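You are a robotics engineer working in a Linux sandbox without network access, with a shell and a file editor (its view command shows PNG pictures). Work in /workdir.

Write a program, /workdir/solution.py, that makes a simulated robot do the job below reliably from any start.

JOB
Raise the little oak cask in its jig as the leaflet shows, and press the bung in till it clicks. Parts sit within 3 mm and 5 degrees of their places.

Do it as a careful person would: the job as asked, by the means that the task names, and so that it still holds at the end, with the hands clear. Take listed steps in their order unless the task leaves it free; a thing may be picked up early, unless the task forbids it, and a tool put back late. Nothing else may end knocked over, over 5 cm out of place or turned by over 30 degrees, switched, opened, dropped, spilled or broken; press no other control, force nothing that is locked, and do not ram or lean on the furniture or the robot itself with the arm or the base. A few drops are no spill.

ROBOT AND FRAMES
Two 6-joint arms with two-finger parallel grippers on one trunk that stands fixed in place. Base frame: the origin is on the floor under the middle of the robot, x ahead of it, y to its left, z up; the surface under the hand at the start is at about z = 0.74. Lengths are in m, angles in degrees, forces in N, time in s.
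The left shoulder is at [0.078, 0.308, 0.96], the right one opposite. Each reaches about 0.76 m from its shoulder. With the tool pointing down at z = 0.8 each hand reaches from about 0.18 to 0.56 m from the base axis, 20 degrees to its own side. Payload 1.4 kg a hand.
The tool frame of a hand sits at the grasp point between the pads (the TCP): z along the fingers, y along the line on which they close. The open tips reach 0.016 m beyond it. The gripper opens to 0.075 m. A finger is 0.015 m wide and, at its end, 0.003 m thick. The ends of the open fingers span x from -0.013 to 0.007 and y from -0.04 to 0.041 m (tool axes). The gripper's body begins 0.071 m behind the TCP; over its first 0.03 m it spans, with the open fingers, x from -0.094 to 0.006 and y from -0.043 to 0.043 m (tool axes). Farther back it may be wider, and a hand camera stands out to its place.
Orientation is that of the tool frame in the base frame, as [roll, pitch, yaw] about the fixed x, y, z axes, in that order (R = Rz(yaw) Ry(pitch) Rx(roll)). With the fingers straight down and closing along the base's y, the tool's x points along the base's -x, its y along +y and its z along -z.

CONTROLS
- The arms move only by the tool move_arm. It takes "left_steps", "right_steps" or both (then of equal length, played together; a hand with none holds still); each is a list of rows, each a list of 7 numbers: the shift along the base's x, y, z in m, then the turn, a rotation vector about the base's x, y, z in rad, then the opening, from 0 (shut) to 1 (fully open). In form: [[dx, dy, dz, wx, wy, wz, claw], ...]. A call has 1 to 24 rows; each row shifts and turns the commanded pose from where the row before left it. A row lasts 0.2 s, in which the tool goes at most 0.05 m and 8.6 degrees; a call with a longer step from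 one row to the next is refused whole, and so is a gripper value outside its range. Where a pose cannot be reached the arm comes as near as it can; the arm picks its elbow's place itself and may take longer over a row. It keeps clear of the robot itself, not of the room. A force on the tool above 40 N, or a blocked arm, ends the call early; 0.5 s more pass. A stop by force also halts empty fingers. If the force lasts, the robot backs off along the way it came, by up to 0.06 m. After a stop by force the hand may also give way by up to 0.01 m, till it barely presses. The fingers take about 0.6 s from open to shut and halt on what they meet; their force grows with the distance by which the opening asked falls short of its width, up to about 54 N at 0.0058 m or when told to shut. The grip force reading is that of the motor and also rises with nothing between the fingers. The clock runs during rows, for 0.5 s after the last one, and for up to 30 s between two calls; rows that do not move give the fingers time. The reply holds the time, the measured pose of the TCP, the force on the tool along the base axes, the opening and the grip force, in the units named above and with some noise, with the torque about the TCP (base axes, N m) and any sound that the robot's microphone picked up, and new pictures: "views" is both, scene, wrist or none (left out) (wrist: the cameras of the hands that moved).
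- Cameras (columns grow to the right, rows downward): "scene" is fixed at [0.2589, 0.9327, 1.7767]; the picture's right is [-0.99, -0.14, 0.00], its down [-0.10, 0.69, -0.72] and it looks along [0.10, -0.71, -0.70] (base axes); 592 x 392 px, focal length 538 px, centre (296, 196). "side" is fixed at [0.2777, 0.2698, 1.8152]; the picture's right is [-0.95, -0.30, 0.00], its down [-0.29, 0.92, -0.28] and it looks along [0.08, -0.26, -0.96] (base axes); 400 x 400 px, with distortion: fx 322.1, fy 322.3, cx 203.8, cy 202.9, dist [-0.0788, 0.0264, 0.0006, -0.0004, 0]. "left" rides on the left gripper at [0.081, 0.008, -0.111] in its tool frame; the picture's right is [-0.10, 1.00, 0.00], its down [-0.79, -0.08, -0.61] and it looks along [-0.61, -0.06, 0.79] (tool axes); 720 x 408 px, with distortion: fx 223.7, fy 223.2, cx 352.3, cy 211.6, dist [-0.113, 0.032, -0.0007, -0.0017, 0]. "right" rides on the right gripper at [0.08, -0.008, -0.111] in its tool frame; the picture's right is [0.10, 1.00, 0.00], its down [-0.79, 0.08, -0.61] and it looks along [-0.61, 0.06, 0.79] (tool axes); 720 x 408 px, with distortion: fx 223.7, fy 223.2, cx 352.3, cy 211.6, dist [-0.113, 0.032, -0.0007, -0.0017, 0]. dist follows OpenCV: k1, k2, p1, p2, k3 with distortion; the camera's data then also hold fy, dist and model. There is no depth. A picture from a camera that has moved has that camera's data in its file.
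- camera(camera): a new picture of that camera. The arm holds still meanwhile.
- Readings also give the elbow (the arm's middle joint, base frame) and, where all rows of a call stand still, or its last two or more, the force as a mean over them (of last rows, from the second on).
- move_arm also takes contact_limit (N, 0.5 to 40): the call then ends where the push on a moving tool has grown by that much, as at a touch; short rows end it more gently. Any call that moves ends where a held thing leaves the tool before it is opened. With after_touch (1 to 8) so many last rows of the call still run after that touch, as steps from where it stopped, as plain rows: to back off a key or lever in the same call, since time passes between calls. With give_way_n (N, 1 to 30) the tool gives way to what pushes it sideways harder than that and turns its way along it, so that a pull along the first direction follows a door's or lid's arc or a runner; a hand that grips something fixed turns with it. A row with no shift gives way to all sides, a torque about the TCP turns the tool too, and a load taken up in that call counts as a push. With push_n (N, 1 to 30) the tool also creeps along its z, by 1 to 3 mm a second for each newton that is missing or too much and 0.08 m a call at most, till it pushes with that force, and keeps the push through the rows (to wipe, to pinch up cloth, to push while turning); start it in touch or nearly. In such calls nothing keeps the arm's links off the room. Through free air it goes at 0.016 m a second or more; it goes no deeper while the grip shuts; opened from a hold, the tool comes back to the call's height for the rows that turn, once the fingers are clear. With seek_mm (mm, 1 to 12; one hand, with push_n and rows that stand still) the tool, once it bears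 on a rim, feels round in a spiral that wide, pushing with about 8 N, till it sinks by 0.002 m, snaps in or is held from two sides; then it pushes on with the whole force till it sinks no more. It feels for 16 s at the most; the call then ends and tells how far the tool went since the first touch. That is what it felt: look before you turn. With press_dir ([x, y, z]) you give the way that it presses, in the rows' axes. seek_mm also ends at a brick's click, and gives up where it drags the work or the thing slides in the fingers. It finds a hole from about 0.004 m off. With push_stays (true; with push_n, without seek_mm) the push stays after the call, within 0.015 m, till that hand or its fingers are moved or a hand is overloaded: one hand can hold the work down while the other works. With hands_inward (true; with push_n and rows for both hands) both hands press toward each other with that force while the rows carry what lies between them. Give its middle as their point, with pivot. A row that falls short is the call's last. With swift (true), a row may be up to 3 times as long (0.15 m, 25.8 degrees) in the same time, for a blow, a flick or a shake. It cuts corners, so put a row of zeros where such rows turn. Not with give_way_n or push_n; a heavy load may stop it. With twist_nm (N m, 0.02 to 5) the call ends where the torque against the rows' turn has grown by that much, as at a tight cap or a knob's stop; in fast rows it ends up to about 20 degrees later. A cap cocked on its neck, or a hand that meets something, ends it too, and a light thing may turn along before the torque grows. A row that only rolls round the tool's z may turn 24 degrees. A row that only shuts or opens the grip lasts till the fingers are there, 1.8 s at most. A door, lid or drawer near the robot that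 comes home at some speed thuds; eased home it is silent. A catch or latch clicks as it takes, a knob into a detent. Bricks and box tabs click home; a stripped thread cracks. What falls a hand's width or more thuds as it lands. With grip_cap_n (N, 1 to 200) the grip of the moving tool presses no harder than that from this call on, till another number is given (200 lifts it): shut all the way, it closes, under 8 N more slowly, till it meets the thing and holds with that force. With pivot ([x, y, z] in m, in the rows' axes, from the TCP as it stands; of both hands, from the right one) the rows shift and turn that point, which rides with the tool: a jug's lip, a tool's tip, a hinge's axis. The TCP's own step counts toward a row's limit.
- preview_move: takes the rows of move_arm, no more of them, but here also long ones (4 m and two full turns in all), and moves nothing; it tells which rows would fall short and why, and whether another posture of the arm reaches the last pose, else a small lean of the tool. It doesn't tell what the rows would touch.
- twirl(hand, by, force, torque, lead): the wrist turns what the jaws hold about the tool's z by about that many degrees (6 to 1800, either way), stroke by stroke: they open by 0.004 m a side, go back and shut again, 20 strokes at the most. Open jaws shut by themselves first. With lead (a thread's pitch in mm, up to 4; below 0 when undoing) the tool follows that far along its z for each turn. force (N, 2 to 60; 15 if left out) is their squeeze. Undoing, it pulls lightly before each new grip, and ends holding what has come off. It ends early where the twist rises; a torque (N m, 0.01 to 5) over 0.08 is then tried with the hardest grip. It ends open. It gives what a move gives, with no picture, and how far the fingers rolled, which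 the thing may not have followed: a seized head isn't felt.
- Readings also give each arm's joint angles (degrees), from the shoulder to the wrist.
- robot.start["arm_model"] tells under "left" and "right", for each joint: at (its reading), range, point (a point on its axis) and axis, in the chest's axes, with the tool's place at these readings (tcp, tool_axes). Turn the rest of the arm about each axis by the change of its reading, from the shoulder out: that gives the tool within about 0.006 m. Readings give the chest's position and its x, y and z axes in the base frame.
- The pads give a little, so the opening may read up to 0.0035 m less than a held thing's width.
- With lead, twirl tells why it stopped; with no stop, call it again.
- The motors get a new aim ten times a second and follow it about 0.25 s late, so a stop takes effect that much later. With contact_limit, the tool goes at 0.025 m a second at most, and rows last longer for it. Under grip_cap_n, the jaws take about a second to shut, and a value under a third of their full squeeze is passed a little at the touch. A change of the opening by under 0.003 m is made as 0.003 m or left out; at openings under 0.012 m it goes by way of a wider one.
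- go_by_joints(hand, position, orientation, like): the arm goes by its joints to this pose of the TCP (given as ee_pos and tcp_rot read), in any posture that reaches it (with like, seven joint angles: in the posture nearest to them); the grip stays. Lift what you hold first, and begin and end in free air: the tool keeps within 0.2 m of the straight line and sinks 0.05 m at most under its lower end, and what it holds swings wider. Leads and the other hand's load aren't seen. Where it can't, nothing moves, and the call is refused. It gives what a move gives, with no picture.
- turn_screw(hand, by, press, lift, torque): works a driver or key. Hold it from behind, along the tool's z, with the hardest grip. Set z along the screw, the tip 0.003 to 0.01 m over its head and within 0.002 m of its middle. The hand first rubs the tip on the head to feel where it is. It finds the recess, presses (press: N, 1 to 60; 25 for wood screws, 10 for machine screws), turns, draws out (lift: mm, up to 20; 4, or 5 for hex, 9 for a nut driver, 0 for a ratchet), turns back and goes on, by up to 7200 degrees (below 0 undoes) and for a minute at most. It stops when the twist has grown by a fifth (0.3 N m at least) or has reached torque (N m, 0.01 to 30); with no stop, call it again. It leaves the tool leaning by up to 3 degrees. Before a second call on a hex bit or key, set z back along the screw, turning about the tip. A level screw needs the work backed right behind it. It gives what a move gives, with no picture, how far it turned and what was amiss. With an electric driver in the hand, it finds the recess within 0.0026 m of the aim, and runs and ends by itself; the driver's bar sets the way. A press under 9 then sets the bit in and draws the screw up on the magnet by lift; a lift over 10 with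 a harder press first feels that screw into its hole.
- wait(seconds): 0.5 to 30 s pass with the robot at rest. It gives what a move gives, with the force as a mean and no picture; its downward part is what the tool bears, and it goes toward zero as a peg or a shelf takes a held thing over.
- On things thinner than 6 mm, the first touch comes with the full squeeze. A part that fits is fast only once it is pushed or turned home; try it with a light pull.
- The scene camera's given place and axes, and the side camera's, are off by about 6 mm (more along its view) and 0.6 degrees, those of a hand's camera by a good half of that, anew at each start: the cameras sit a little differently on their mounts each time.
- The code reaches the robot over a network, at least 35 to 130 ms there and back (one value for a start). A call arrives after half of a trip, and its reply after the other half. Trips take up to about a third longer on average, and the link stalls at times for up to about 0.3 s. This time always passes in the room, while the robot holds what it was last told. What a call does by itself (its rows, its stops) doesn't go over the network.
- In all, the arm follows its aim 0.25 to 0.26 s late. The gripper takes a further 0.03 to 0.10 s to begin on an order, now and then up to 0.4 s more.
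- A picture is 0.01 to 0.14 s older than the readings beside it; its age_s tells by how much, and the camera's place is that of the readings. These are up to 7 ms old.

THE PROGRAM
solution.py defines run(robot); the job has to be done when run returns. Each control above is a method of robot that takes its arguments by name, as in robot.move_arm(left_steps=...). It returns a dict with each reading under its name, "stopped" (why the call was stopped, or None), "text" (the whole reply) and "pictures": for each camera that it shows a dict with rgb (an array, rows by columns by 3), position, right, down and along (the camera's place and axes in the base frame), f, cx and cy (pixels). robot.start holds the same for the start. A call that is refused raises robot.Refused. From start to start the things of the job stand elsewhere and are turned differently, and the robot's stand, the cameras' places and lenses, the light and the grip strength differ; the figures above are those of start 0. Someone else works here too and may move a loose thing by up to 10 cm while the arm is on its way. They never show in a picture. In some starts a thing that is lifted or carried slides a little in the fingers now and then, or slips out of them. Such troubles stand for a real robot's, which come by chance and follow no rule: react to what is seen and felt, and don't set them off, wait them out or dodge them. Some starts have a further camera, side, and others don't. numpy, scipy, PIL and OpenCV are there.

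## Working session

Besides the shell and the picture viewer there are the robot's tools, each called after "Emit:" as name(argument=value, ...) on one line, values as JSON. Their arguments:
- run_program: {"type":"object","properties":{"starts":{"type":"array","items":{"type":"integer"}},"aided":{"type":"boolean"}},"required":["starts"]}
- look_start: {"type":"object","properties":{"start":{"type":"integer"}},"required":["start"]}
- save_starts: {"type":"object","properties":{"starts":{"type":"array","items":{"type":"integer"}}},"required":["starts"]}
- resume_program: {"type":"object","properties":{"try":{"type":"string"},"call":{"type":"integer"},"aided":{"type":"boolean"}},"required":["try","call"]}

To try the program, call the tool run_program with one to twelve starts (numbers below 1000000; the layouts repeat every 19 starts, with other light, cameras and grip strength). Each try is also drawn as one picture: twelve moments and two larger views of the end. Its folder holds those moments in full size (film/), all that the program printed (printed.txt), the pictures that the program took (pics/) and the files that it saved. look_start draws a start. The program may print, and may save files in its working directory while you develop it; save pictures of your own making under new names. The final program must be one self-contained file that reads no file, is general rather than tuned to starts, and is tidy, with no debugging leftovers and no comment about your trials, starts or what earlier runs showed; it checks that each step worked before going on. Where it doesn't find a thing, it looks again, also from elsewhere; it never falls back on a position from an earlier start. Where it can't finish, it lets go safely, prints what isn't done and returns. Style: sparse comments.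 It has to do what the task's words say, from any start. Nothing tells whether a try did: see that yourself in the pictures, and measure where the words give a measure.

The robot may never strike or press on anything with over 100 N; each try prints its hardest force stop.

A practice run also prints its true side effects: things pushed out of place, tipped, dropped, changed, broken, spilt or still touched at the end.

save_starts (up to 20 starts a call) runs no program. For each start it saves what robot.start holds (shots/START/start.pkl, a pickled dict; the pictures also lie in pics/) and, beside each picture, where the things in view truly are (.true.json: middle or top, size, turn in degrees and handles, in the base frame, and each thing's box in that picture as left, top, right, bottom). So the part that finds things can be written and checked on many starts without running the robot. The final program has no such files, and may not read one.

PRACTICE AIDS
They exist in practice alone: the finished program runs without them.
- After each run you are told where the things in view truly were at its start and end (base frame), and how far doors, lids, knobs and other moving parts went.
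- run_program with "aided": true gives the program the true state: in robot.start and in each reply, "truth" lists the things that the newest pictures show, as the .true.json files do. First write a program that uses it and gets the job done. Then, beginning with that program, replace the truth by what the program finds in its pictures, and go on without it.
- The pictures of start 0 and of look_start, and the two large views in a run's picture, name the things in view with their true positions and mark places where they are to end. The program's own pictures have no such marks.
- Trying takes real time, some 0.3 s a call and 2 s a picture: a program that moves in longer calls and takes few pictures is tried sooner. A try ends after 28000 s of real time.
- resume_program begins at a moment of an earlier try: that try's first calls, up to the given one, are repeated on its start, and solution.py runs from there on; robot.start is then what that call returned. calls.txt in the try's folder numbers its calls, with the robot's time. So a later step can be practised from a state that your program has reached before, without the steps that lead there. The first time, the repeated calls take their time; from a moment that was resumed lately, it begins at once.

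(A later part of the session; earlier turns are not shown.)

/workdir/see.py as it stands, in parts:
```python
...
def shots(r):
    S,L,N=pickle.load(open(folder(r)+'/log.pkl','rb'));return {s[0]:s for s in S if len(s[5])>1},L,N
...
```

Emit:
run_program(starts=[0,4,6,8,10,11,13,15], aided=true)

```text
start 0: the program ran to its end; ended at 1538 s after 871 calls; force stops 0; side effects: none; picture: runs/024_start0/film.png
truly, at the start (base frame, m): small hoop middle [0.384, 0.156, 0.748], turned -76.0 degrees; large hoop middle [0.415, -0.259, 0.747], turned -96.0 degrees; large hoop middle [0.423, 0.306, 0.747], turned -89.0 degrees; small hoop middle [0.386, -0.436, 0.748], turned -91.0 degrees; cask bottom middle [0.376, 0.026, 0.757], turned -98.0 degrees; oak stave middle [0.508, 0.092, 0.818], turned -90.0 degrees; oak stave middle [0.508, 0.148, 0.818], turned -90.0 degrees; oak stave middle [0.508, 0.204, 0.818], turned -90.0 degrees; oak stave middle [0.508, 0.26, 0.818], turned -90.0 degrees; oak stave middle [0.508, 0.316, 0.818], turned -90.0 degrees; oak stave middle [0.508, -0.192, 0.818], turned -90.0 degrees; oak stave middle [0.508, -0.248, 0.818], turned -90.0 degrees; oak stave middle [0.508, -0.304, 0.818], turned -90.0 degrees; oak stave middle [0.508, -0.36, 0.818], turned -90.0 degrees; cask head middle [0.413, -0.118, 0.754], turned -84.0 degrees; bung middle [0.482, -0.475, 0.754], turned -58.0 degrees
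truly, at the end (base frame, m): small hoop middle [0.541, -0.05, 0.764], turned -64.0 degrees; large hoop middle [0.542, -0.051, 0.853], turned -64.0 degrees; large hoop middle [0.542, -0.05, 0.799], turned -147.0 degrees; small hoop middle [0.542, -0.049, 0.888], turned -41.0 degrees; cask bottom middle [0.541, -0.05, 0.769], turned -90.0 degrees; oak stave middle [0.566, -0.006, 0.826], turned 152.0 degrees; oak stave middle [0.491, -0.05, 0.826], turned -90.0 degrees; oak stave middle [0.533, -0.1, 0.826], turned -10.0 degrees; oak stave middle [0.504, -0.083, 0.826], turned -49.0 degrees; oak stave middle [0.589, -0.031, 0.826], turned 112.0 degrees; oak stave middle [0.503, -0.018, 0.826], turned -129.0 degrees; oak stave middle [0.532, 0.0, 0.826], turned -169.0 degrees; oak stave middle [0.569, -0.093, 0.826], turned 33.0 degrees; oak stave middle [0.59, -0.066, 0.826], turned 72.0 degrees; cask head middle [0.413, -0.118, 0.754], turned -84.0 degrees; bung middle [0.482, -0.475, 0.754], turned -58.0 degrees
18 Failed('could not find: small hoop')

start 4: the program ran to its end; ended at 1669 s after 955 calls; force stops 0; side effects: none; picture: runs/024_start4/film.png
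truly, at the start (base frame, m): small hoop middle [0.392, 0.148, 0.748], turned -85.0 degrees; large hoop middle [0.413, -0.262, 0.747], turned -89.0 degrees; large hoop middle [0.402, 0.294, 0.747], turned -80.0 degrees; small hoop middle [0.423, -0.421, 0.748], turned -93.0 degrees; cask bottom middle [0.399, 0.022, 0.757], turned -91.0 degrees; oak stave middle [0.508, 0.092, 0.818], turned -90.0 degrees; oak stave middle [0.508, 0.148, 0.818], turned -90.0 degrees; oak stave middle [0.508, 0.204, 0.818], turned -90.0 degrees; oak stave middle [0.508, 0.26, 0.818], turned -90.0 degrees; oak stave middle [0.508, 0.316, 0.818], turned -90.0 degrees; oak stave middle [0.508, -0.192, 0.818], turned -90.0 degrees; oak stave middle [0.508, -0.248, 0.818], turned -90.0 degrees; oak stave middle [0.508, -0.304, 0.818], turned -90.0 degrees; oak stave middle [0.508, -0.36, 0.818], turned -90.0 degrees; cask head middle [0.376, -0.107, 0.754], turned -85.0 degrees; bung middle [0.631, -0.431, 0.754], turned -104.0 degrees
truly, at the end (base frame, m): small hoop middle [0.542, -0.05, 0.764], turned -72.0 degrees; large hoop middle [0.542, -0.05, 0.853], turned -62.0 degrees; large hoop middle [0.542, -0.05, 0.799], turned -145.0 degrees; small hoop middle [0.542, -0.05, 0.888], turned -40.0 degrees; cask bottom middle [0.542, -0.05, 0.769], turned -86.0 degrees; oak stave middle [0.491, -0.05, 0.826], turned -90.0 degrees; oak stave middle [0.534, -0.1, 0.826], turned -11.0 degrees; oak stave middle [0.503, -0.083, 0.826], turned -50.0 degrees; oak stave middle [0.567, -0.007, 0.826], turned 150.0 degrees; oak stave middle [0.59, -0.033, 0.826], turned 111.0 degrees; oak stave middle [0.503, -0.017, 0.826], turned -130.0 degrees; oak stave middle [0.533, -0.001, 0.826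], turned -170.0 degrees; oak stave middle [0.568, -0.093, 0.826], turned 31.0 degrees; oak stave middle [0.59, -0.067, 0.826], turned 71.0 degrees; cask head middle [0.518, -0.063, 0.911], turned -85.0 degrees; bung middle [0.52, -0.061, 0.931], turned -74.0 degrees
22 Failed('could not find: bung')

start 6: the program ran to its end; ended at 1448 s after 878 calls; force stops 0; side effects: none; picture: runs/024_start6/film.png
truly, at the start (base frame, m): small hoop middle [0.418, 0.153, 0.748], turned -95.0 degrees; large hoop middle [0.416, -0.256, 0.747], turned -92.0 degrees; large hoop middle [0.418, 0.288, 0.747], turned -90.0 degrees; small hoop middle [0.396, -0.433, 0.748], turned -111.0 degrees; cask bottom middle [0.399, 0.025, 0.757], turned -95.0 degrees; oak stave middle [0.508, 0.092, 0.818], turned -90.0 degrees; oak stave middle [0.508, 0.148, 0.818], turned -90.0 degrees; oak stave middle [0.508, 0.204, 0.818], turned -90.0 degrees; oak stave middle [0.508, 0.26, 0.818], turned -90.0 degrees; oak stave middle [0.508, 0.316, 0.818], turned -90.0 degrees; oak stave middle [0.508, -0.192, 0.818], turned -90.0 degrees; oak stave middle [0.508, -0.248, 0.818], turned -90.0 degrees; oak stave middle [0.508, -0.304, 0.818], turned -90.0 degrees; oak stave middle [0.508, -0.36, 0.818], turned -90.0 degrees; cask head middle [0.38, -0.107, 0.754], turned -85.0 degrees; bung middle [0.507, -0.443, 0.754], turned -112.0 degrees
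truly, at the end (base frame, m): small hoop middle [0.541, -0.05, 0.764], turned -96.0 degrees; large hoop middle [0.542, -0.049, 0.853], turned -52.0 degrees; large hoop middle [0.542, -0.05, 0.799], turned -152.0 degrees; small hoop middle [0.542, -0.049, 0.888], turned -58.0 degrees; cask bottom middle [0.541, -0.05, 0.769], turned -93.0 degrees; oak stave middle [0.567, -0.006, 0.826], turned 150.0 degrees; oak stave middle [0.491, -0.048, 0.826], turned -91.0 degrees; oak stave middle [0.535, -0.1, 0.826], turned -8.0 degrees; oak stave middle [0.504, -0.084, 0.826], turned -48.0 degrees; oak stave middle [0.59, -0.032, 0.826], turned 111.0 degrees; oak stave middle [0.534, 0.001, 0.826], turned -171.0 degrees; oak stave middle [0.503, -0.016, 0.826], turned -131.0 degrees; oak stave middle [0.568, -0.093, 0.826], turned 31.0 degrees; oak stave middle [0.59, -0.066, 0.826], turned 71.0 degrees; cask head middle [0.542, -0.05, 0.903], turned -84.0 degrees; bung middle [0.545, -0.05, 0.924], turned -69.0 degrees
22 Failed('no way to take a part to its place')

start 8: the program ran to its end; ended at 878 s after 483 calls; force stops 0; side effects: none; picture: runs/024_start8/film.png
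truly, at the start (base frame, m): small hoop middle [0.398, 0.167, 0.748], turned -97.0 degrees; large hoop middle [0.394, -0.239, 0.747], turned -94.0 degrees; large hoop middle [0.395, 0.339, 0.747], turned -96.0 degrees; small hoop middle [0.404, -0.379, 0.748], turned -89.0 degrees; cask bottom middle [0.436, 0.021, 0.757], turned -85.0 degrees; oak stave middle [0.508, 0.092, 0.818], turned -90.0 degrees; oak stave middle [0.508, 0.148, 0.818], turned -90.0 degrees; oak stave middle [0.508, 0.204, 0.818], turned -90.0 degrees; oak stave middle [0.508, 0.26, 0.818], turned -90.0 degrees; oak stave middle [0.508, 0.316, 0.818], turned -90.0 degrees; oak stave middle [0.508, -0.192, 0.818], turned -90.0 degrees; oak stave middle [0.508, -0.248, 0.818], turned -90.0 degrees; oak stave middle [0.508, -0.304, 0.818], turned -90.0 degrees; oak stave middle [0.508, -0.36, 0.818], turned -90.0 degrees; cask head middle [0.396, -0.101, 0.754], turned -82.0 degrees; bung middle [0.521, -0.479, 0.754], turned -76.0 degrees
truly, at the end (base frame, m): small hoop middle [0.541, -0.049, 0.764], turned -93.0 degrees; large hoop middle [0.394, -0.239, 0.747], turned -94.0 degrees; large hoop middle [0.542, -0.05, 0.799], turned -161.0 degrees; small hoop middle [0.404, -0.379, 0.748], turned -89.0 degrees; cask bottom middle [0.54, -0.05, 0.769], turned -82.0 degrees; oak stave middle [0.565, -0.006, 0.826], turned 149.0 degrees; oak stave middle [0.508, 0.148, 0.818], turned -90.0 degrees; oak stave middle [0.508, 0.204, 0.818], turned -90.0 degrees; oak stave middle [0.508, 0.26, 0.818], turned -90.0 degrees; oak stave middle [0.59, -0.033, 0.826], turned 110.0 degrees; oak stave middle [0.508, -0.192, 0.818], turned -90.0 degrees; oak stave middle [0.508, -0.248, 0.818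], turned -90.0 degrees; oak stave middle [0.567, -0.094, 0.826], turned 30.0 degrees; oak stave middle [0.59, -0.067, 0.826], turned 70.0 degrees; cask head middle [0.396, -0.101, 0.754], turned -82.0 degrees; bung middle [0.521, -0.479, 0.754], turned -76.0 degrees
11 Failed('too many setbacks')

start 10: the program ran to its end; ended at 719 s after 392 calls; force stops 0; side effects: none; picture: runs/024_start10/film.png
truly, at the start (base frame, m): small hoop middle [0.386, 0.148, 0.748], turned -88.0 degrees; large hoop middle [0.378, -0.252, 0.747], turned -90.0 degrees; large hoop middle [0.406, 0.324, 0.747], turned -78.0 degrees; small hoop middle [0.402, -0.388, 0.748], turned -89.0 degrees; cask bottom middle [0.418, 0.031, 0.757], turned -90.0 degrees; oak stave middle [0.508, 0.092, 0.818], turned -90.0 degrees; oak stave middle [0.508, 0.148, 0.818], turned -90.0 degrees; oak stave middle [0.508, 0.204, 0.818], turned -90.0 degrees; oak stave middle [0.508, 0.26, 0.818], turned -90.0 degrees; oak stave middle [0.508, 0.316, 0.818], turned -90.0 degrees; oak stave middle [0.508, -0.192, 0.818], turned -90.0 degrees; oak stave middle [0.508, -0.248, 0.818], turned -90.0 degrees; oak stave middle [0.508, -0.304, 0.818], turned -90.0 degrees; oak stave middle [0.508, -0.36, 0.818], turned -90.0 degrees; cask head middle [0.377, -0.104, 0.754], turned -84.0 degrees; bung middle [0.521, -0.416, 0.754], turned -96.0 degrees
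truly, at the end (base frame, m): small hoop middle [0.541, -0.05, 0.764], turned -139.0 degrees; large hoop middle [0.378, -0.252, 0.747], turned -90.0 degrees; large hoop middle [0.542, -0.05, 0.799], turned -129.0 degrees; small hoop middle [0.402, -0.388, 0.748], turned -89.0 degrees; cask bottom middle [0.54, -0.05, 0.769], turned -89.0 degrees; oak stave middle [0.508, 0.092, 0.818], turned -90.0 degrees; oak stave middle [0.508, 0.148, 0.818], turned -90.0 degrees; oak stave middle [0.508, 0.204, 0.818], turned -90.0 degrees; oak stave middle [0.566, -0.004, 0.826], turned 152.0 degrees; oak stave middle [0.589, -0.032, 0.826], turned 111.0 degrees; oak stave middle [0.508, -0.192, 0.818], turned -90.0 degrees; oak stave middle [0.508, -0.248, 0.818], turned -90.0 degrees; oak stave middle [0.508, -0.299, 0.818], turned -93.0 degrees; oak stave middle [0.59, -0.067, 0.826], turned 70.0 degrees; cask head middle [0.377, -0.104, 0.754], turned -84.0 degrees; bung middle [0.521, -0.416, 0.754], turned -96.0 degrees
10 Failed('too many setbacks')

start 11: the program ran to its end; ended at 1753 s after 971 calls; force stops 0; side effects: cask bung is still touched; picture: runs/024_start11/film.png
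truly, at the start (base frame, m): small hoop middle [0.369, 0.142, 0.748], turned -88.0 degrees; large hoop middle [0.41, -0.251, 0.747], turned -97.0 degrees; large hoop middle [0.397, 0.298, 0.747], turned -88.0 degrees; small hoop middle [0.409, -0.425, 0.748], turned -109.0 degrees; cask bottom middle [0.429, 0.014, 0.757], turned -99.0 degrees; oak stave middle [0.508, 0.092, 0.818], turned -90.0 degrees; oak stave middle [0.508, 0.148, 0.818], turned -90.0 degrees; oak stave middle [0.508, 0.204, 0.818], turned -90.0 degrees; oak stave middle [0.508, 0.26, 0.818], turned -90.0 degrees; oak stave middle [0.508, 0.316, 0.818], turned -90.0 degrees; oak stave middle [0.508, -0.192, 0.818], turned -90.0 degrees; oak stave middle [0.508, -0.248, 0.818], turned -90.0 degrees; oak stave middle [0.508, -0.304, 0.818], turned -90.0 degrees; oak stave middle [0.508, -0.36, 0.818], turned -90.0 degrees; cask head middle [0.391, -0.11, 0.754], turned -93.0 degrees; bung middle [0.563, -0.369, 0.754], turned -70.0 degrees
truly, at the end (base frame, m): small hoop middle [0.541, -0.05, 0.764], turned -79.0 degrees; large hoop middle [0.542, -0.05, 0.853], turned -82.0 degrees; large hoop middle [0.542, -0.05, 0.799], turned -147.0 degrees; small hoop middle [0.542, -0.05, 0.888], turned -68.0 degrees; cask bottom middle [0.542, -0.05, 0.769], turned -91.0 degrees; oak stave middle [0.491, -0.049, 0.826], turned -91.0 degrees; oak stave middle [0.503, -0.083, 0.826], turned -49.0 degrees; oak stave middle [0.533, -0.1, 0.826], turned -9.0 degrees; oak stave middle [0.568, -0.006, 0.826], turned 150.0 degrees; oak stave middle [0.59, -0.032, 0.826], turned 110.0 degrees; oak stave middle [0.534, 0.0, 0.826], turned -170.0 degrees; oak stave middle [0.503, -0.016, 0.826], turned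 -131.0 degrees; oak stave middle [0.567, -0.094, 0.826], turned 31.0 degrees; oak stave middle [0.59, -0.067, 0.826], turned 70.0 degrees; cask head middle [0.544, -0.05, 0.903], turned -87.0 degrees; bung middle [0.564, -0.367, 0.754], turned -70.0 degrees
22 Failed('too many setbacks')

start 13: the program ran to its end; ended at 979 s after 533 calls; force stops 0; side effects: none; picture: runs/024_start13/film.png
truly, at the start (base frame, m): small hoop middle [0.393, 0.171, 0.748], turned -95.0 degrees; large hoop middle [0.406, -0.252, 0.747], turned -97.0 degrees; large hoop middle [0.388, 0.315, 0.747], turned -79.0 degrees; small hoop middle [0.411, -0.451, 0.748], turned -111.0 degrees; cask bottom middle [0.424, 0.036, 0.757], turned -115.0 degrees; oak stave middle [0.508, 0.092, 0.818], turned -90.0 degrees; oak stave middle [0.508, 0.148, 0.818], turned -90.0 degrees; oak stave middle [0.508, 0.204, 0.818], turned -90.0 degrees; oak stave middle [0.508, 0.26, 0.818], turned -90.0 degrees; oak stave middle [0.508, 0.316, 0.818], turned -90.0 degrees; oak stave middle [0.508, -0.192, 0.818], turned -90.0 degrees; oak stave middle [0.508, -0.248, 0.818], turned -90.0 degrees; oak stave middle [0.508, -0.304, 0.818], turned -90.0 degrees; oak stave middle [0.508, -0.36, 0.818], turned -90.0 degrees; cask head middle [0.378, -0.108, 0.754], turned -84.0 degrees; bung middle [0.541, -0.464, 0.754], turned -92.0 degrees
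truly, at the end (base frame, m): small hoop middle [0.542, -0.051, 0.764], turned -136.0 degrees; large hoop middle [0.406, -0.252, 0.747], turned -97.0 degrees; large hoop middle [0.542, -0.05, 0.799], turned -139.0 degrees; small hoop middle [0.411, -0.451, 0.748], turned -111.0 degrees; cask bottom middle [0.542, -0.05, 0.769], turned -86.0 degrees; oak stave middle [0.508, 0.092, 0.818], turned -90.0 degrees; oak stave middle [0.51, -0.075, 0.827], turned -51.0 degrees; oak stave middle [0.535, -0.102, 0.826], turned -8.0 degrees; oak stave middle [0.568, -0.006, 0.826], turned 150.0 degrees; oak stave middle [0.59, -0.033, 0.826], turned 111.0 degrees; oak stave middle [0.534, 0.0, 0.826], turned -171.0 degrees; oak stave middle [0.508, -0.248, 0.818], turned -90.0 degrees; oak stave middle [0.569, -0.094, 0.826], turned 32.0 degrees; oak stave middle [0.591, -0.067, 0.826], turned 71.0 degrees; cask head middle [0.378, -0.108, 0.754], turned -84.0 degrees; bung middle [0.541, -0.464, 0.754], turned -92.0 degrees
13 Failed('a stave does not stand in its place')

start 15: the program ran to its end; ended at 1376 s after 787 calls; force stops 0; side effects: none; picture: runs/024_start15/film.png
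truly, at the start (base frame, m): small hoop middle [0.368, 0.131, 0.748], turned -90.0 degrees; large hoop middle [0.398, -0.25, 0.747], turned -90.0 degrees; large hoop middle [0.401, 0.293, 0.747], turned -93.0 degrees; small hoop middle [0.406, -0.427, 0.748], turned -81.0 degrees; cask bottom middle [0.433, 0.012, 0.757], turned -94.0 degrees; oak stave middle [0.508, 0.092, 0.818], turned -90.0 degrees; oak stave middle [0.508, 0.148, 0.818], turned -90.0 degrees; oak stave middle [0.508, 0.204, 0.818], turned -90.0 degrees; oak stave middle [0.508, 0.26, 0.818], turned -90.0 degrees; oak stave middle [0.508, 0.316, 0.818], turned -90.0 degrees; oak stave middle [0.508, -0.192, 0.818], turned -90.0 degrees; oak stave middle [0.508, -0.248, 0.818], turned -90.0 degrees; oak stave middle [0.508, -0.304, 0.818], turned -90.0 degrees; oak stave middle [0.508, -0.36, 0.818], turned -90.0 degrees; cask head middle [0.409, -0.113, 0.754], turned -100.0 degrees; bung middle [0.534, -0.457, 0.754], turned -91.0 degrees
truly, at the end (base frame, m): small hoop middle [0.542, -0.05, 0.764], turned -80.0 degrees; large hoop middle [0.542, -0.05, 0.853], turned -72.0 degrees; large hoop middle [0.542, -0.05, 0.799], turned -145.0 degrees; small hoop middle [0.542, -0.05, 0.888], turned -33.0 degrees; cask bottom middle [0.542, -0.051, 0.769], turned -88.0 degrees; oak stave middle [0.491, -0.048, 0.826], turned -91.0 degrees; oak stave middle [0.534, -0.1, 0.826], turned -8.0 degrees; oak stave middle [0.504, -0.084, 0.826], turned -48.0 degrees; oak stave middle [0.568, -0.006, 0.826], turned 150.0 degrees; oak stave middle [0.59, -0.032, 0.826], turned 110.0 degrees; oak stave middle [0.534, 0.0, 0.826], turned -171.0 degrees; oak stave middle [0.504, -0.016, 0.826],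 turned -131.0 degrees; oak stave middle [0.568, -0.093, 0.826], turned 31.0 degrees; oak stave middle [0.59, -0.067, 0.826], turned 71.0 degrees; cask head middle [0.543, -0.049, 0.903], turned -96.0 degrees; bung middle [0.545, -0.048, 0.924], turned -49.0 degrees
22 Failed('no way to take a part to its place')
```

```bash
cd /workdir; for d in runs/024_*; do echo "=== $d"; grep -h "setback\|FAIL\|dropped\|examined\|touch" $d/notes.txt | cut -c1-200 | head -20; grep STEP $d/notes.txt | tail -1; done
```

```text
=== runs/024_start0
403 setback the stave does not go into the groove
444 setback the stave does not go into the groove
485 setback the stave does not go into the groove
807 setback stopped in row 3 (right hand): the held thing left the tool; the commanded pose is now the measured one
809 dropped small hoop [545.7 -48.6 889. ] [ 391.1 -431.4  740. ]
871 FAIL Failed('could not find: small hoop') [('attempt', 1679), ('recover', 1358), ('seek', 1206), ('survey', 1191)]
761 STEP 18 ('top hoop',) 196
=== runs/024_start10
27 setback it has been moved
328 setback it is jammed, or barely in the fingers
343 setback it is jammed, or barely in the fingers
362 setback it is jammed, or barely in the fingers
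377 setback it is jammed, or barely in the fingers
392 setback it is jammed, or barely in the fingers
392 FAIL Failed('too many setbacks') [('attempt', 1685)]
308 STEP 10 (300,) 122
=== runs/024_start11
77 setback stopped in row 8 (right hand): the held thing left the tool; the commanded pose is now the measured one
79 dropped bottom [435.2  12.3 788.4] [433.3  10.2 739.8]
87 setback it has been moved
100 setback stopped in row 6 (right hand): the held thing left the tool; the commanded pose is now the measured one
102 dropped bottom [443.4   3.4 830.4] [379.3  37.3 739.8]
117 setback stopped in row 8 (right hand): the held thing left the tool; the commanded pose is now the measured one
119 dropped bottom [407.   42.  787.6] [405.1  40.1 739.8]
254 setback the stave does not go into the groove
296 setback the stave does not go into the groove
525 setback it is jammed, or barely in the fingers
710 setback stopped in row 9 (right hand): the held thing left the tool; the commanded pose is now the measured one
712 dropped large hoop [ 417.6 -251.7  786.5] [ 416.  -250.6  740.1]
915 setback it is not in the fingers as it should be
917 dropped bung [ 569.4 -367.5  739.7] [ 568.6 -367.1  739.1]
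929 setback it is not in the fingers as it should be
931 dropped bung [ 568.7 -368.4  740.7] [ 567.8 -367.6  739.9]
943 setback it is not in the fingers as it should be
945 dropped bung [ 569.  -367.2  740.6] [ 568.3 -368.   739.9]
957 setback it is not in the fingers as it should be
959 dropped bung [ 569.6 -367.   740.7] [ 568.5 -366.7  740. ]
906 STEP 22 ('bung',) 257
=== runs/024_start13
533 FAIL Failed('a stave does not stand in its place') [('attempt', 1681), ('stand', 1563)]
469 STEP 13 (220,) 156
=== runs/024_start15
787 setback the bung has not clicked
787 FAIL Failed('no way to take a part to its place') [('attempt', 1681), ('stop', 1654), ('carry', 1498), ('fetch', 1474)]
746 STEP 22 ('bung',) 232
=== runs/024_start4
833 setback the bung has not clicked
891 setback the bung has not clicked
955 FAIL Failed('could not find: bung') [('attempt', 1681), ('stop', 1654), ('carry', 1498), ('fetch', 1477), ('take', 1283), ('seek', 1206), ('survey', 1191)]
775 STEP 22 ('bung',) 206
=== runs/024_start6
589 setback the stave does not go into the groove
833 setback the bung has not clicked
854 setback it is jammed, or barely in the fingers
878 setback a pose was out of reach
878 FAIL Failed('no way to take a part to its place') [('attempt', 1681), ('stop', 1654), ('carry', 1498), ('fetch', 1474)]
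783 STEP 22 ('bung',) 205
=== runs/024_start8
235 setback stopped in row 8 (right hand): the held thing left the tool; the commanded pose is now the measured one
237 dropped stave [514.5  89.  783.9] [508.4  85.9 748. ]
392 setback the fingers do not get to their place
420 setback it is not in the fingers as it should be
422 dropped stave [532.8 199.4 769.1] [509.  199.1 748.1]
446 setback it is not in the fingers as it should be
448 dropped stave [523.7 198.3 767.9] [509.  199.1 748.2]
468 setback the fingers do not get to their place
483 setback the fingers do not get to their place
483 FAIL Failed('too many setbacks') [('attempt', 1685)]
378 STEP 11 (260,) 105
```

```bash
cd /workdir && for s in 15 6 4 11; do echo "=== $s"; sed -n '/STEP 22/,$p' runs/024_start$s/notes.txt | cut -c1-170 | head -34; done
```

```text
=== 15
746 STEP 22 ('bung',) 232
746 plan 0.03483 right bung [ 528.2 -457.4] lean 34 [ 0.  0. 70.]
756 grip bung [ 0.6 -0.   1.1  0.   0.3  0. ] 0.0263
758 held bung 0.9224 59 0.0263 [ -0.2   5.3  35.4 108.8 108.3 -31.9]
759 way [0.1] [  0.   0. 180.] [  0.   0. 180.] [  0.   0. 180.] [58.  53.2 47.5]
762 held bung 0.9151 59 0.0263 [ -0.2   6.2  35.9 109.4 108.1 -31.7]
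764 stair 22 [-0.2 -0.2  1.5 -0.6  0.2  0.1] 0.9591
770 stair 14 [0.4 0.3 1.  0.  0.  0.3] 0.8981
772 press 3 [-0.6, -0.9, 3.3] [532.3 -57.6 949.3] [26.3 43.1 54.5 52.1 88.1  1.3] 
773 press 5 [1.8, 1.1, 9.4] [532.1 -57.8 948.5] [26.3 43.1 54.7 52.  88.2  1.3] 
774 press 7 [-3.1, -1.2, 6.6] [532.  -57.5 948. ] [26.4 43.2 54.6 52.1 88.2  1.3] 
775 press 9 [-2.9, -0.9, 9.6] [531.8 -57.5 947.6] [26.4 43.2 54.6 52.1 88.2  1.3] 
776 press 11 [-3.5, -1.2, 10.3] [531.5 -57.5 947.1] [26.4 43.3 54.6 52.2 88.3  1.3] 
777 press 13 [-1.9, -0.6, 13.3] [531.1 -57.7 946.4] [26.5 43.4 54.5 52.4 88.3  1.3] 
778 press 15 [-1.1, -0.3, 15.2] [530.5 -58.1 945.9] [26.5 43.4 54.5 52.5 88.3  1.2] 
779 press 17 [-3.2, -1.7, 17.1] [530.5 -58.1 945.2] [26.5 43.8 53.9 53.1 88.4  1.2] 
780 press 19 [-2.2, -0.6, 18.4] [531.2 -58.2 943.8] [26.5 44.3 53.2 53.5 88.4  1.2] 
781 press 21 [1.5, 0.4, 19.3] [538.7 -54.8 934.1] [26.5 46.1 52.6 51.8 88.5  1.2] 
782 press 23 [-3.0, -1.9, 22.9] [539.4 -53.8 929.2] [26.6 46.8 52.4 51.6 88.5  1.2] 
787 setback the bung has not clicked
787 FAIL Failed('no way to take a part to its place') [('attempt', 1681), ('stop', 1654), ('carry', 1498), ('fetch', 1474)]
=== 6
783 STEP 22 ('bung',) 205
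783 plan 0.02034 right bung [ 501.9 -444.2] lean 34 [  -0.   -0. -110.]
795 grip bung [ 0.6  0.   0.5 -0.  -0.1  0. ] 0.0264
797 held bung 0.9573 57 0.0264 [   0.3   -5.    34.9 -107.8  108.6   32.5]
798 way [0.] [0. 0. 0.] [0. 0. 0.] [0. 0. 0.] [64.5 60.3 55.4]
801 held bung 0.9782 57 0.0264 [   0.5   -5.8   35.4 -107.7  109.5   32.4]
803 stair 22 [-0.3 -0.1  0.3  0.3  0.1  0.1] 0.9637
815 stair 14 [-0.7 -0.5  2.3 -1.   1.1  0.7] 0.8603
817 press 3 [-3.2, -1.3, 3.0] [532.6 -56.8 948.7] [26.8 41.1 57.4 49.  87.2 -0.7] 
818 press 5 [-5.3, -2.5, 3.8] [532.3 -56.3 947.8] [26.9 41.4 57.  49.3 87.2 -0.7] 
819 press 7 [-3.1, -2.3, 6.0] [532.2 -56.5 947.2] [26.9 41.5 57.  49.4 87.2 -0.7] 
820 press 9 [-5.4, -2.3, 7.3] [532.2 -56.4 946.4] [26.9 41.7 56.8 49.6 87.2 -0.7] 
821 press 11 [-4.2, -2.7, 10.7] [532.6 -56.4 945.7] [26.9 42.2 56.  50.2 87.3 -0.7] 
822 press 13 [-3.0, -2.1, 13.4] [532.8 -55.9 945.2] [26.9 43.  54.5 51.3 87.2 -0.7] 
823 press 15 [-4.9, -1.2, 14.4] [532.9 -56.5 944.3] [26.9 43.5 53.8 52.  87.2 -0.8] 
824 press 17 [-1.3, -0.3, 17.3] [532.8 -56.3 943.5] [26.9 43.6 53.7 52.1 87.2 -0.8] 
825 press 19 [-3.3, -0.9, 19.3] [533.7 -56.1 942.3] [26.9 44.1 53.2 52.3 87.2 -0.8] 
826 press 21 [-2.8, -1.4, 17.4] [540.9 -51.9 934.1] [26.9 45.8 52.2 50.9 87.1 -0.8] 
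827 press 23 [-5.6, -1.8, 22.3] [541.2 -51.9 930.4] [26.9 47.  50.8 52.  87.1 -0.8] 
828 press 25 [-5.0, -1.5, 24.0] [540.4 -51.9 924.2] [26.9 48.5 49.2 53.5 87.1 -0.8] 
833 setback the bung has not clicked
833 plan 0.43 right bung [538.5 -52.9] lean 34 [0. 0. 0.]
848 grip bung [ 0.8 -0.   0.9 -0.   0.2  0. ] 0.0267
850 held bung 0.7359 46 0.0267 [   0.1   -4.1   33.5 -108.   107.5   32.1]
854 setback it is jammed, or barely in the fingers
854 plan 0.6828 right bung [537.  -54.9] lean 34 [0. 0. 0.]
878 setback a pose was out of reach
878 FAIL Failed('no way to take a part to its place') [('attempt', 1681), ('stop', 1654), ('carry', 1498), ('fetch', 1474)]
=== 4
775 STEP 22 ('bung',) 206
775 plan 0.02075 right bung [ 631.9 -427.6] lean 34 [  -0.   -0. -100.]
789 grip bung [-0.1 -0.  -0.3  0.  -1.6 -0. ] 0.0264
791 held bung 0.9313 62 0.0264 [   0.2   -2.1   36.4 -108.3  109.6   33. ]
792 way [0.] [  0.   0. -10.] [  0.   0. -10.] [  0.   0. -10.] [60.2 55.6 50.2]
794 held bung 0.9293 66 0.0264 [   0.3   -2.2   37.2 -109.6  110.9   31.2]
798 stair 22 [-0.8 -0.8 -1.1 -0.3  0.1  0.3] 0.9668
815 stair 14 [-2.   2.8  8.6 -0.9  0.2  0.2] 0.9855
817 press 3 [-5.8, -2.5, -0.3] [540.5 -48.1 951.2] [27.1 48.1 44.4 59.2 90.9 10.5] 
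818 press 5 [-7.1, -3.2, 3.4] [540.6 -47.8 949.7] [27.1 48.7 43.5 59.8 90.9 10.5] 
819 press 7 [-7.2, -4.0, 5.3] [541.  -47.6 949.1] [27.2 49.7 41.8 61.  91.  10.5] 
820 press 9 [-4.0, -2.1, 8.1] [541.6 -47.7 948.5] [27.2 50.7 39.8 62.3 91.  10.5] 
821 press 11 [-2.8, -2.6, 9.7] [542.2 -47.8 948. ] [27.2 51.9 37.7 63.7 91.  10.5] 
822 press 13 [-1.3, -0.9, 11.8] [544.  -46.5 946.6] [27.2 53.2 35.6 64.7 91.1 10.5] 
823 press 15 [-5.3, -3.4, 11.3] [549.3 -45.1 939.2] [27.1 55.5 33.  65.1 91.3 10.5] 
824 press 17 [-4.7, -2.6, 16.3] [550.7 -45.2 938.2] [27.1 56.7 30.9 66.2 91.4 10.5] 
825 press 19 [-2.6, -1.1, 20.4] [551.2 -45.7 936.4] [27.  58.5 27.7 68.2 91.4 10.4] 
826 press 21 [-4.2, -1.6, 21.0] [551.7 -45.7 935.7] [27.  59.7 25.4 69.5 91.4 10.4] 
827 press 23 [-2.7, -0.9, 24.8] [552.4 -45.4 935.2] [27.  61.  23.  70.7 91.4 10.4] 
828 press 25 [-4.4, -1.4, 24.5] [553.4 -45.1 933.6] [27.  63.6 18.1 73.3 91.4 10.4] 
833 setback the bung has not clicked
833 plan 0.4563 right bung [541.9 -48.1] lean 34 [ 0.  0. 10.]
852 grip bung [ 1.1 -0.  -0.2  0.   0.6  0. ] 0.0268
854 held bung 0.6195 64 0.0268 [  -0.    -2.8   33.7 -107.2  107.3   33.7]
855 way [0.] [0. 0. 0.] [0. 0. 0.] [0. 0. 0.] [66.  61.9 57.2]
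857 held bung 0.6339 62 0.0268 [   0.    -3.    33.7 -106.9  107.    33.9]
859 regained head 0.4968 0.9515 [-1.1 -2.7 14.5 -1.6 -1.  -0.1]
861 regained head 0.1772 0.8006 [-3.5 -3.7 16.  -1.3 -0.9 -1.1]
861 stair 22 [ -0.1   4.2 -14.8   0.    1.5   1.3] 0.629
862 regained head 0.2091 0.935 [-0.8 -0.8  4.2 -0.5 -0.4 -1.5]
867 regained head 0.1921 0.9478 [-3.5 -3.  10.  -1.8 -0.4  3.3]
872 regained head 0.16 0.9503 [-4.9 -2.2 11.8 -1.  -0.7  3.8]
872 stair 14 [ 0.1  4.5 -7.1 -0.1  1.8 -2.8] 0.6818
874 press 3 [-0.3, 0.3, -0.1] [524.1 -55.  978.4] [28.  35.  62.7 47.  90.3 -1.6] 
=== 11
906 STEP 22 ('bung',) 257
906 plan 0.07395 right bung [ 568.8 -365.6] lean 34 [ -0.  -0. -90.]
908 regained bung 0.6316 1 [ 0.  -1.2 -1.   0.5 -0.2  0.1]
915 grip bung [ 1.5  0.  -0.1 -0.  -0.1  0. ] 0.0263
915 setback it is not in the fingers as it should be
917 dropped bung [ 569.4 -367.5  739.7] [ 568.6 -367.1  739.1]
920 plan 0.07276 right bung [ 569.2 -366.9] lean 34 [ -0.  -0. -90.]
929 grip bung [ 1.4  0.  -0.9 -0.   0.3 -0. ] 0.0265
929 setback it is not in the fingers as it should be
931 dropped bung [ 568.7 -368.4  740.7] [ 567.8 -367.6  739.9]
934 plan 0.07236 right bung [ 569.3 -367.8] lean 34 [ -0.  -0. -90.]
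943 grip bung [ 1.3 -0.  -0.4  0.   0.1  0. ] 0.0263
943 setback it is not in the fingers as it should be
945 dropped bung [ 569.  -367.2  740.6] [ 568.3 -368.   739.9]
948 plan 0.0714 right bung [ 569.4 -366.4] lean 34 [ -0.  -0. -90.]
957 grip bung [ 1.3 -0.  -0.6  0.   0.4 -0. ] 0.0263
957 setback it is not in the fingers as it should be
959 dropped bung [ 569.6 -367.   740.7] [ 568.5 -366.7  740. ]
962 plan 0.07065 right bung [ 569.6 -365.3] lean 34 [ -0.  -0. -90.]
971 grip bung [ 1.   0.  -0.1 -0.  -0.1 -0. ] 0.0264
971 setback it is not in the fingers as it should be
971 FAIL Failed('too many setbacks') [('attempt', 1685)]
```

```bash
cd /workdir && export OMP_NUM_THREADS=1 && python3 see.py 024_start15 764,770,787 bung:10 1200 3 && cp v/a.png v/b.png && python3 see.py 024_start6 803,815,833 bung:10 1200 3 && cp v/a.png v/c.png && python3 see.py 024_start4 798,815,833 bung:10 1200 3 && python3 -c "
import cv2,numpy as np
cv2.imwrite('v/a.png',np.vstack([cv2.imread(f'v/{k}.png') for k in 'bca']))"
```

```text
(no output)
```

View /workdir/v/a.png

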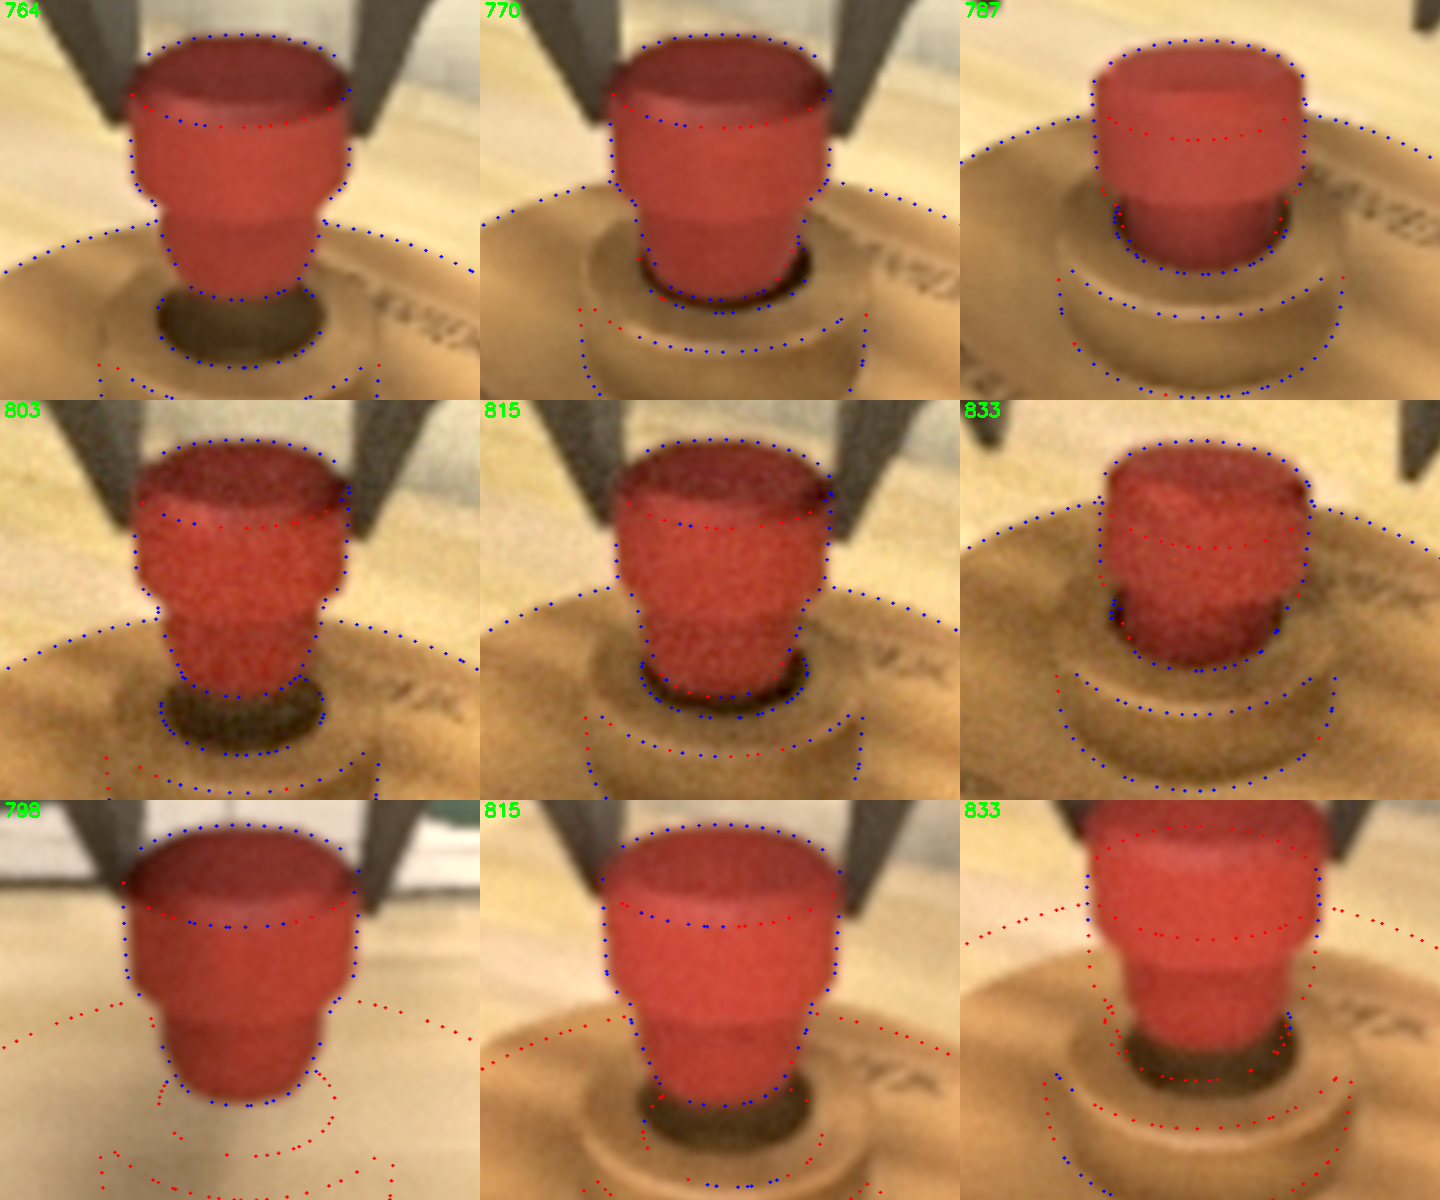

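```bash
cd /workdir && export OMP_NUM_THREADS=1 && ls runs/024_start4/pics | wc -l; ls runs/024_start4/pics | tail -4; ls runs/024_start4/pics | head -12 | tr '\n' ' '; python3 - <<'E'
from see import *
S,L,N=shots('024_start4');print(sum('views' in k for k,r in L),len(S))
S,L,N=shots('024_start15')
for i in range(760,len(L)):
    k,r=L[i]
    if r.get('truth'):
        t=r['truth'];t=t['things'] if isinstance(t,dict) else t
        print(i+1,[ {a:b for a,b in x.items() if a not in('box','size')} for x in t if 'bung' in x['name'] or 'head' in x['name']])
E
```

```text
560
997_right.json
997_right.png
999_left.json
999_left.png
000_left.json 000_left.png 000_right.json 000_right.png 000_scene.json 000_scene.png 000_side.json 000_side.png 004_right.json 004_right.png 007_right.json 007_right.png 276 276
761 [{'name': 'cask head', 'centre': [0.543, -0.049, 0.903], 'yaw': -96.0, 'tilt': 0, 'foot_top_z': [0.888, 0.917]}, {'name': 'bung', 'centre': [0.54, -0.051, 0.956], 'yaw': -43.0, 'tilt': 2, 'foot_top_z': [0.942, 0.971]}]
762 [{'name': 'cask head', 'centre': [0.543, -0.049, 0.903], 'yaw': -96.0, 'tilt': 0, 'foot_top_z': [0.888, 0.917]}, {'name': 'bung', 'centre': [0.54, -0.051, 0.956], 'yaw': -43.0, 'tilt': 2, 'foot_top_z': [0.942, 0.971]}]
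763 [{'name': 'cask head', 'centre': [0.543, -0.049, 0.903], 'yaw': -96.0, 'tilt': 0, 'foot_top_z': [0.888, 0.917]}, {'name': 'bung', 'centre': [0.54, -0.051, 0.942], 'yaw': -43.0, 'tilt': 2, 'foot_top_z': [0.928, 0.957]}]
764 [{'name': 'cask head', 'centre': [0.543, -0.049, 0.903], 'yaw': -96.0, 'tilt': 0, 'foot_top_z': [0.888, 0.917]}, {'name': 'bung', 'centre': [0.54, -0.051, 0.942], 'yaw': -43.0, 'tilt': 2, 'foot_top_z': [0.928, 0.957]}]
765 [{'name': 'cask head', 'centre': [0.543, -0.049, 0.903], 'yaw': -96.0, 'tilt': 0, 'foot_top_z': [0.888, 0.917]}, {'name': 'bung', 'centre': [0.54, -0.051, 0.942], 'yaw': -43.0, 'tilt': 2, 'foot_top_z': [0.928, 0.957]}]
766 [{'name': 'cask head', 'centre': [0.543, -0.049, 0.903], 'yaw': -96.0, 'tilt': 0, 'foot_top_z': [0.888, 0.917]}, {'name': 'bung', 'centre': [0.54, -0.051, 0.94], 'yaw': -44.0, 'tilt': 2, 'foot_top_z': [0.926, 0.955]}]
767 [{'name': 'cask head', 'centre': [0.543, -0.049, 0.903], 'yaw': -96.0, 'tilt': 0, 'foot_top_z': [0.888, 0.917]}, {'name': 'bung', 'centre': [0.538, -0.05, 0.935], 'yaw': -43.0, 'tilt': 2, 'foot_top_z': [0.92, 0.95]}]
768 [{'name': 'cask head', 'centre': [0.543, -0.049, 0.903], 'yaw': -96.0, 'tilt': 0, 'foot_top_z': [0.888, 0.917]}, {'name': 'bung', 'centre': [0.542, -0.049, 0.936], 'yaw': -43.0, 'tilt': 1, 'foot_top_z': [0.922, 0.951]}]
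769 [{'name': 'cask head', 'centre': [0.543, -0.049, 0.903], 'yaw': -96.0, 'tilt': 0, 'foot_top_z': [0.888, 0.917]}, {'name': 'bung', 'centre': [0.54, -0.051, 0.934], 'yaw': -43.0, 'tilt': 2, 'foot_top_z': [0.919, 0.948]}]
770 [{'name': 'cask head', 'centre': [0.543, -0.049, 0.903], 'yaw': -96.0, 'tilt': 0, 'foot_top_z': [0.888, 0.917]}, {'name': 'bung', 'centre': [0.54, -0.051, 0.934], 'yaw': -43.0, 'tilt': 2, 'foot_top_z': [0.919, 0.948]}]
771 [{'name': 'cask head', 'centre': [0.543, -0.049, 0.903], 'yaw': -96.0, 'tilt': 0, 'foot_top_z': [0.888, 0.917]}, {'name': 'bung', 'centre': [0.54, -0.051, 0.933], 'yaw': -43.0, 'tilt': 2, 'foot_top_z': [0.919, 0.948]}]
772 [{'name': 'cask head', 'centre': [0.543, -0.049, 0.903], 'yaw': -96.0, 'tilt': 0, 'foot_top_z': [0.888, 0.917]}, {'name': 'bung', 'centre': [0.538, -0.052, 0.931], 'yaw': -43.0, 'tilt': 3, 'foot_top_z': [0.916, 0.946]}]
773 [{'name': 'cask head', 'centre': [0.544, -0.049, 0.903], 'yaw': -96.0, 'tilt': 0, 'foot_top_z': [0.888, 0.917]}, {'name': 'bung', 'centre': [0.538, -0.051, 0.931], 'yaw': -43.0, 'tilt': 3, 'foot_top_z': [0.916, 0.946]}]
774 [{'name': 'cask head', 'centre': [0.544, -0.049, 0.903], 'yaw': -96.0, 'tilt': 0, 'foot_top_z': [0.888, 0.917]}, {'name': 'bung', 'centre': [0.539, -0.051, 0.931], 'yaw': -43.0, 'tilt': 3, 'foot_top_z': [0.916, 0.946]}]
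775 [{'name': 'cask head', 'centre': [0.543, -0.049, 0.903], 'yaw': -96.0, 'tilt': 0, 'foot_top_z': [0.888, 0.917]}, {'name': 'bung', 'centre': [0.539, -0.051, 0.931], 'yaw': -43.0, 'tilt': 3, 'foot_top_z': [0.916, 0.946]}]
776 [{'name': 'cask head', 'centre': [0.543, -0.049, 0.903], 'yaw': -96.0, 'tilt': 0, 'foot_top_z': [0.888, 0.917]}, {'name': 'bung', 'centre': [0.539, -0.051, 0.931], 'yaw': -43.0, 'tilt': 3, 'foot_top_z': [0.916, 0.946]}]
777 [{'name': 'cask head', 'centre': [0.543, -0.049, 0.903], 'yaw': -96.0, 'tilt': 0, 'foot_top_z': [0.888, 0.917]}, {'name': 'bung', 'centre': [0.539, -0.051, 0.931], 'yaw': -43.0, 'tilt': 3, 'foot_top_z': [0.916, 0.946]}]
778 [{'name': 'cask head', 'centre': [0.543, -0.049, 0.903], 'yaw': -96.0, 'tilt': 0, 'foot_top_z': [0.888, 0.917]}, {'name': 'bung', 'centre': [0.539, -0.051, 0.931], 'yaw': -43.0, 'tilt': 3, 'foot_top_z': [0.915, 0.946]}]
779 [{'name': 'cask head', 'centre': [0.544, -0.049, 0.902], 'yaw': -96.0, 'tilt': 0, 'foot_top_z': [0.888, 0.917]}, {'name': 'bung', 'centre': [0.539, -0.051, 0.93], 'yaw': -43.0, 'tilt': 4, 'foot_top_z': [0.915, 0.946]}]
780 [{'name': 'cask head', 'centre': [0.543, -0.049, 0.902], 'yaw': -96.0, 'tilt': 0, 'foot_top_z': [0.888, 0.917]}, {'name': 'bung', 'centre': [0.54, -0.051, 0.93], 'yaw': -43.0, 'tilt': 6, 'foot_top_z': [0.914, 0.946]}]
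781 [{'name': 'cask head', 'centre': [0.543, -0.049, 0.903], 'yaw': -96.0, 'tilt': 0, 'foot_top_z': [0.888, 0.917]}, {'name': 'bung', 'centre': [0.546, -0.048, 0.925], 'yaw': -49.0, 'tilt': 36, 'foot_top_z': [0.903, 0.946]}]
782 [{'name': 'cask head', 'centre': [0.543, -0.049, 0.902], 'yaw': -96.0, 'tilt': 0, 'foot_top_z': [0.888, 0.917]}, {'name': 'bung', 'centre': [0.546, -0.047, 0.925], 'yaw': -49.0, 'tilt': 35, 'foot_top_z': [0.903, 0.946]}]
783 [{'name': 'cask head', 'centre': [0.544, -0.049, 0.903], 'yaw': -96.0, 'tilt': 0, 'foot_top_z': [0.888, 0.917]}, {'name': 'bung', 'centre': [0.547, -0.047, 0.925], 'yaw': -49.0, 'tilt': 35, 'foot_top_z': [0.903, 0.946]}]
784 [{'name': 'cask head', 'centre': [0.544, -0.049, 0.903], 'yaw': -96.0, 'tilt': 0, 'foot_top_z': [0.888, 0.917]}, {'name': 'bung', 'centre': [0.547, -0.047, 0.925], 'yaw': -49.0, 'tilt': 35, 'foot_top_z': [0.903, 0.946]}]
785 [{'name': 'cask head', 'centre': [0.543, -0.049, 0.903], 'yaw': -96.0, 'tilt': 0, 'foot_top_z': [0.888, 0.917]}, {'name': 'bung', 'centre': [0.545, -0.048, 0.924], 'yaw': -49.0, 'tilt': 14, 'foot_top_z': [0.907, 0.941]}]
786 [{'name': 'cask head', 'centre': [0.543, -0.049, 0.903], 'yaw': -96.0, 'tilt': 0, 'foot_top_z': [0.888, 0.917]}, {'name': 'bung', 'centre': [0.545, -0.048, 0.924], 'yaw': -49.0, 'tilt': 14, 'foot_top_z': [0.907, 0.941]}]
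787 [{'name': 'cask head', 'centre': [0.543, -0.049, 0.903], 'yaw': -96.0, 'tilt': 0, 'foot_top_z': [0.888, 0.917]}, {'name': 'bung', 'centre': [0.545, -0.048, 0.924], 'yaw': -49.0, 'tilt': 14, 'foot_top_z': [0.907, 0.941]}]
```

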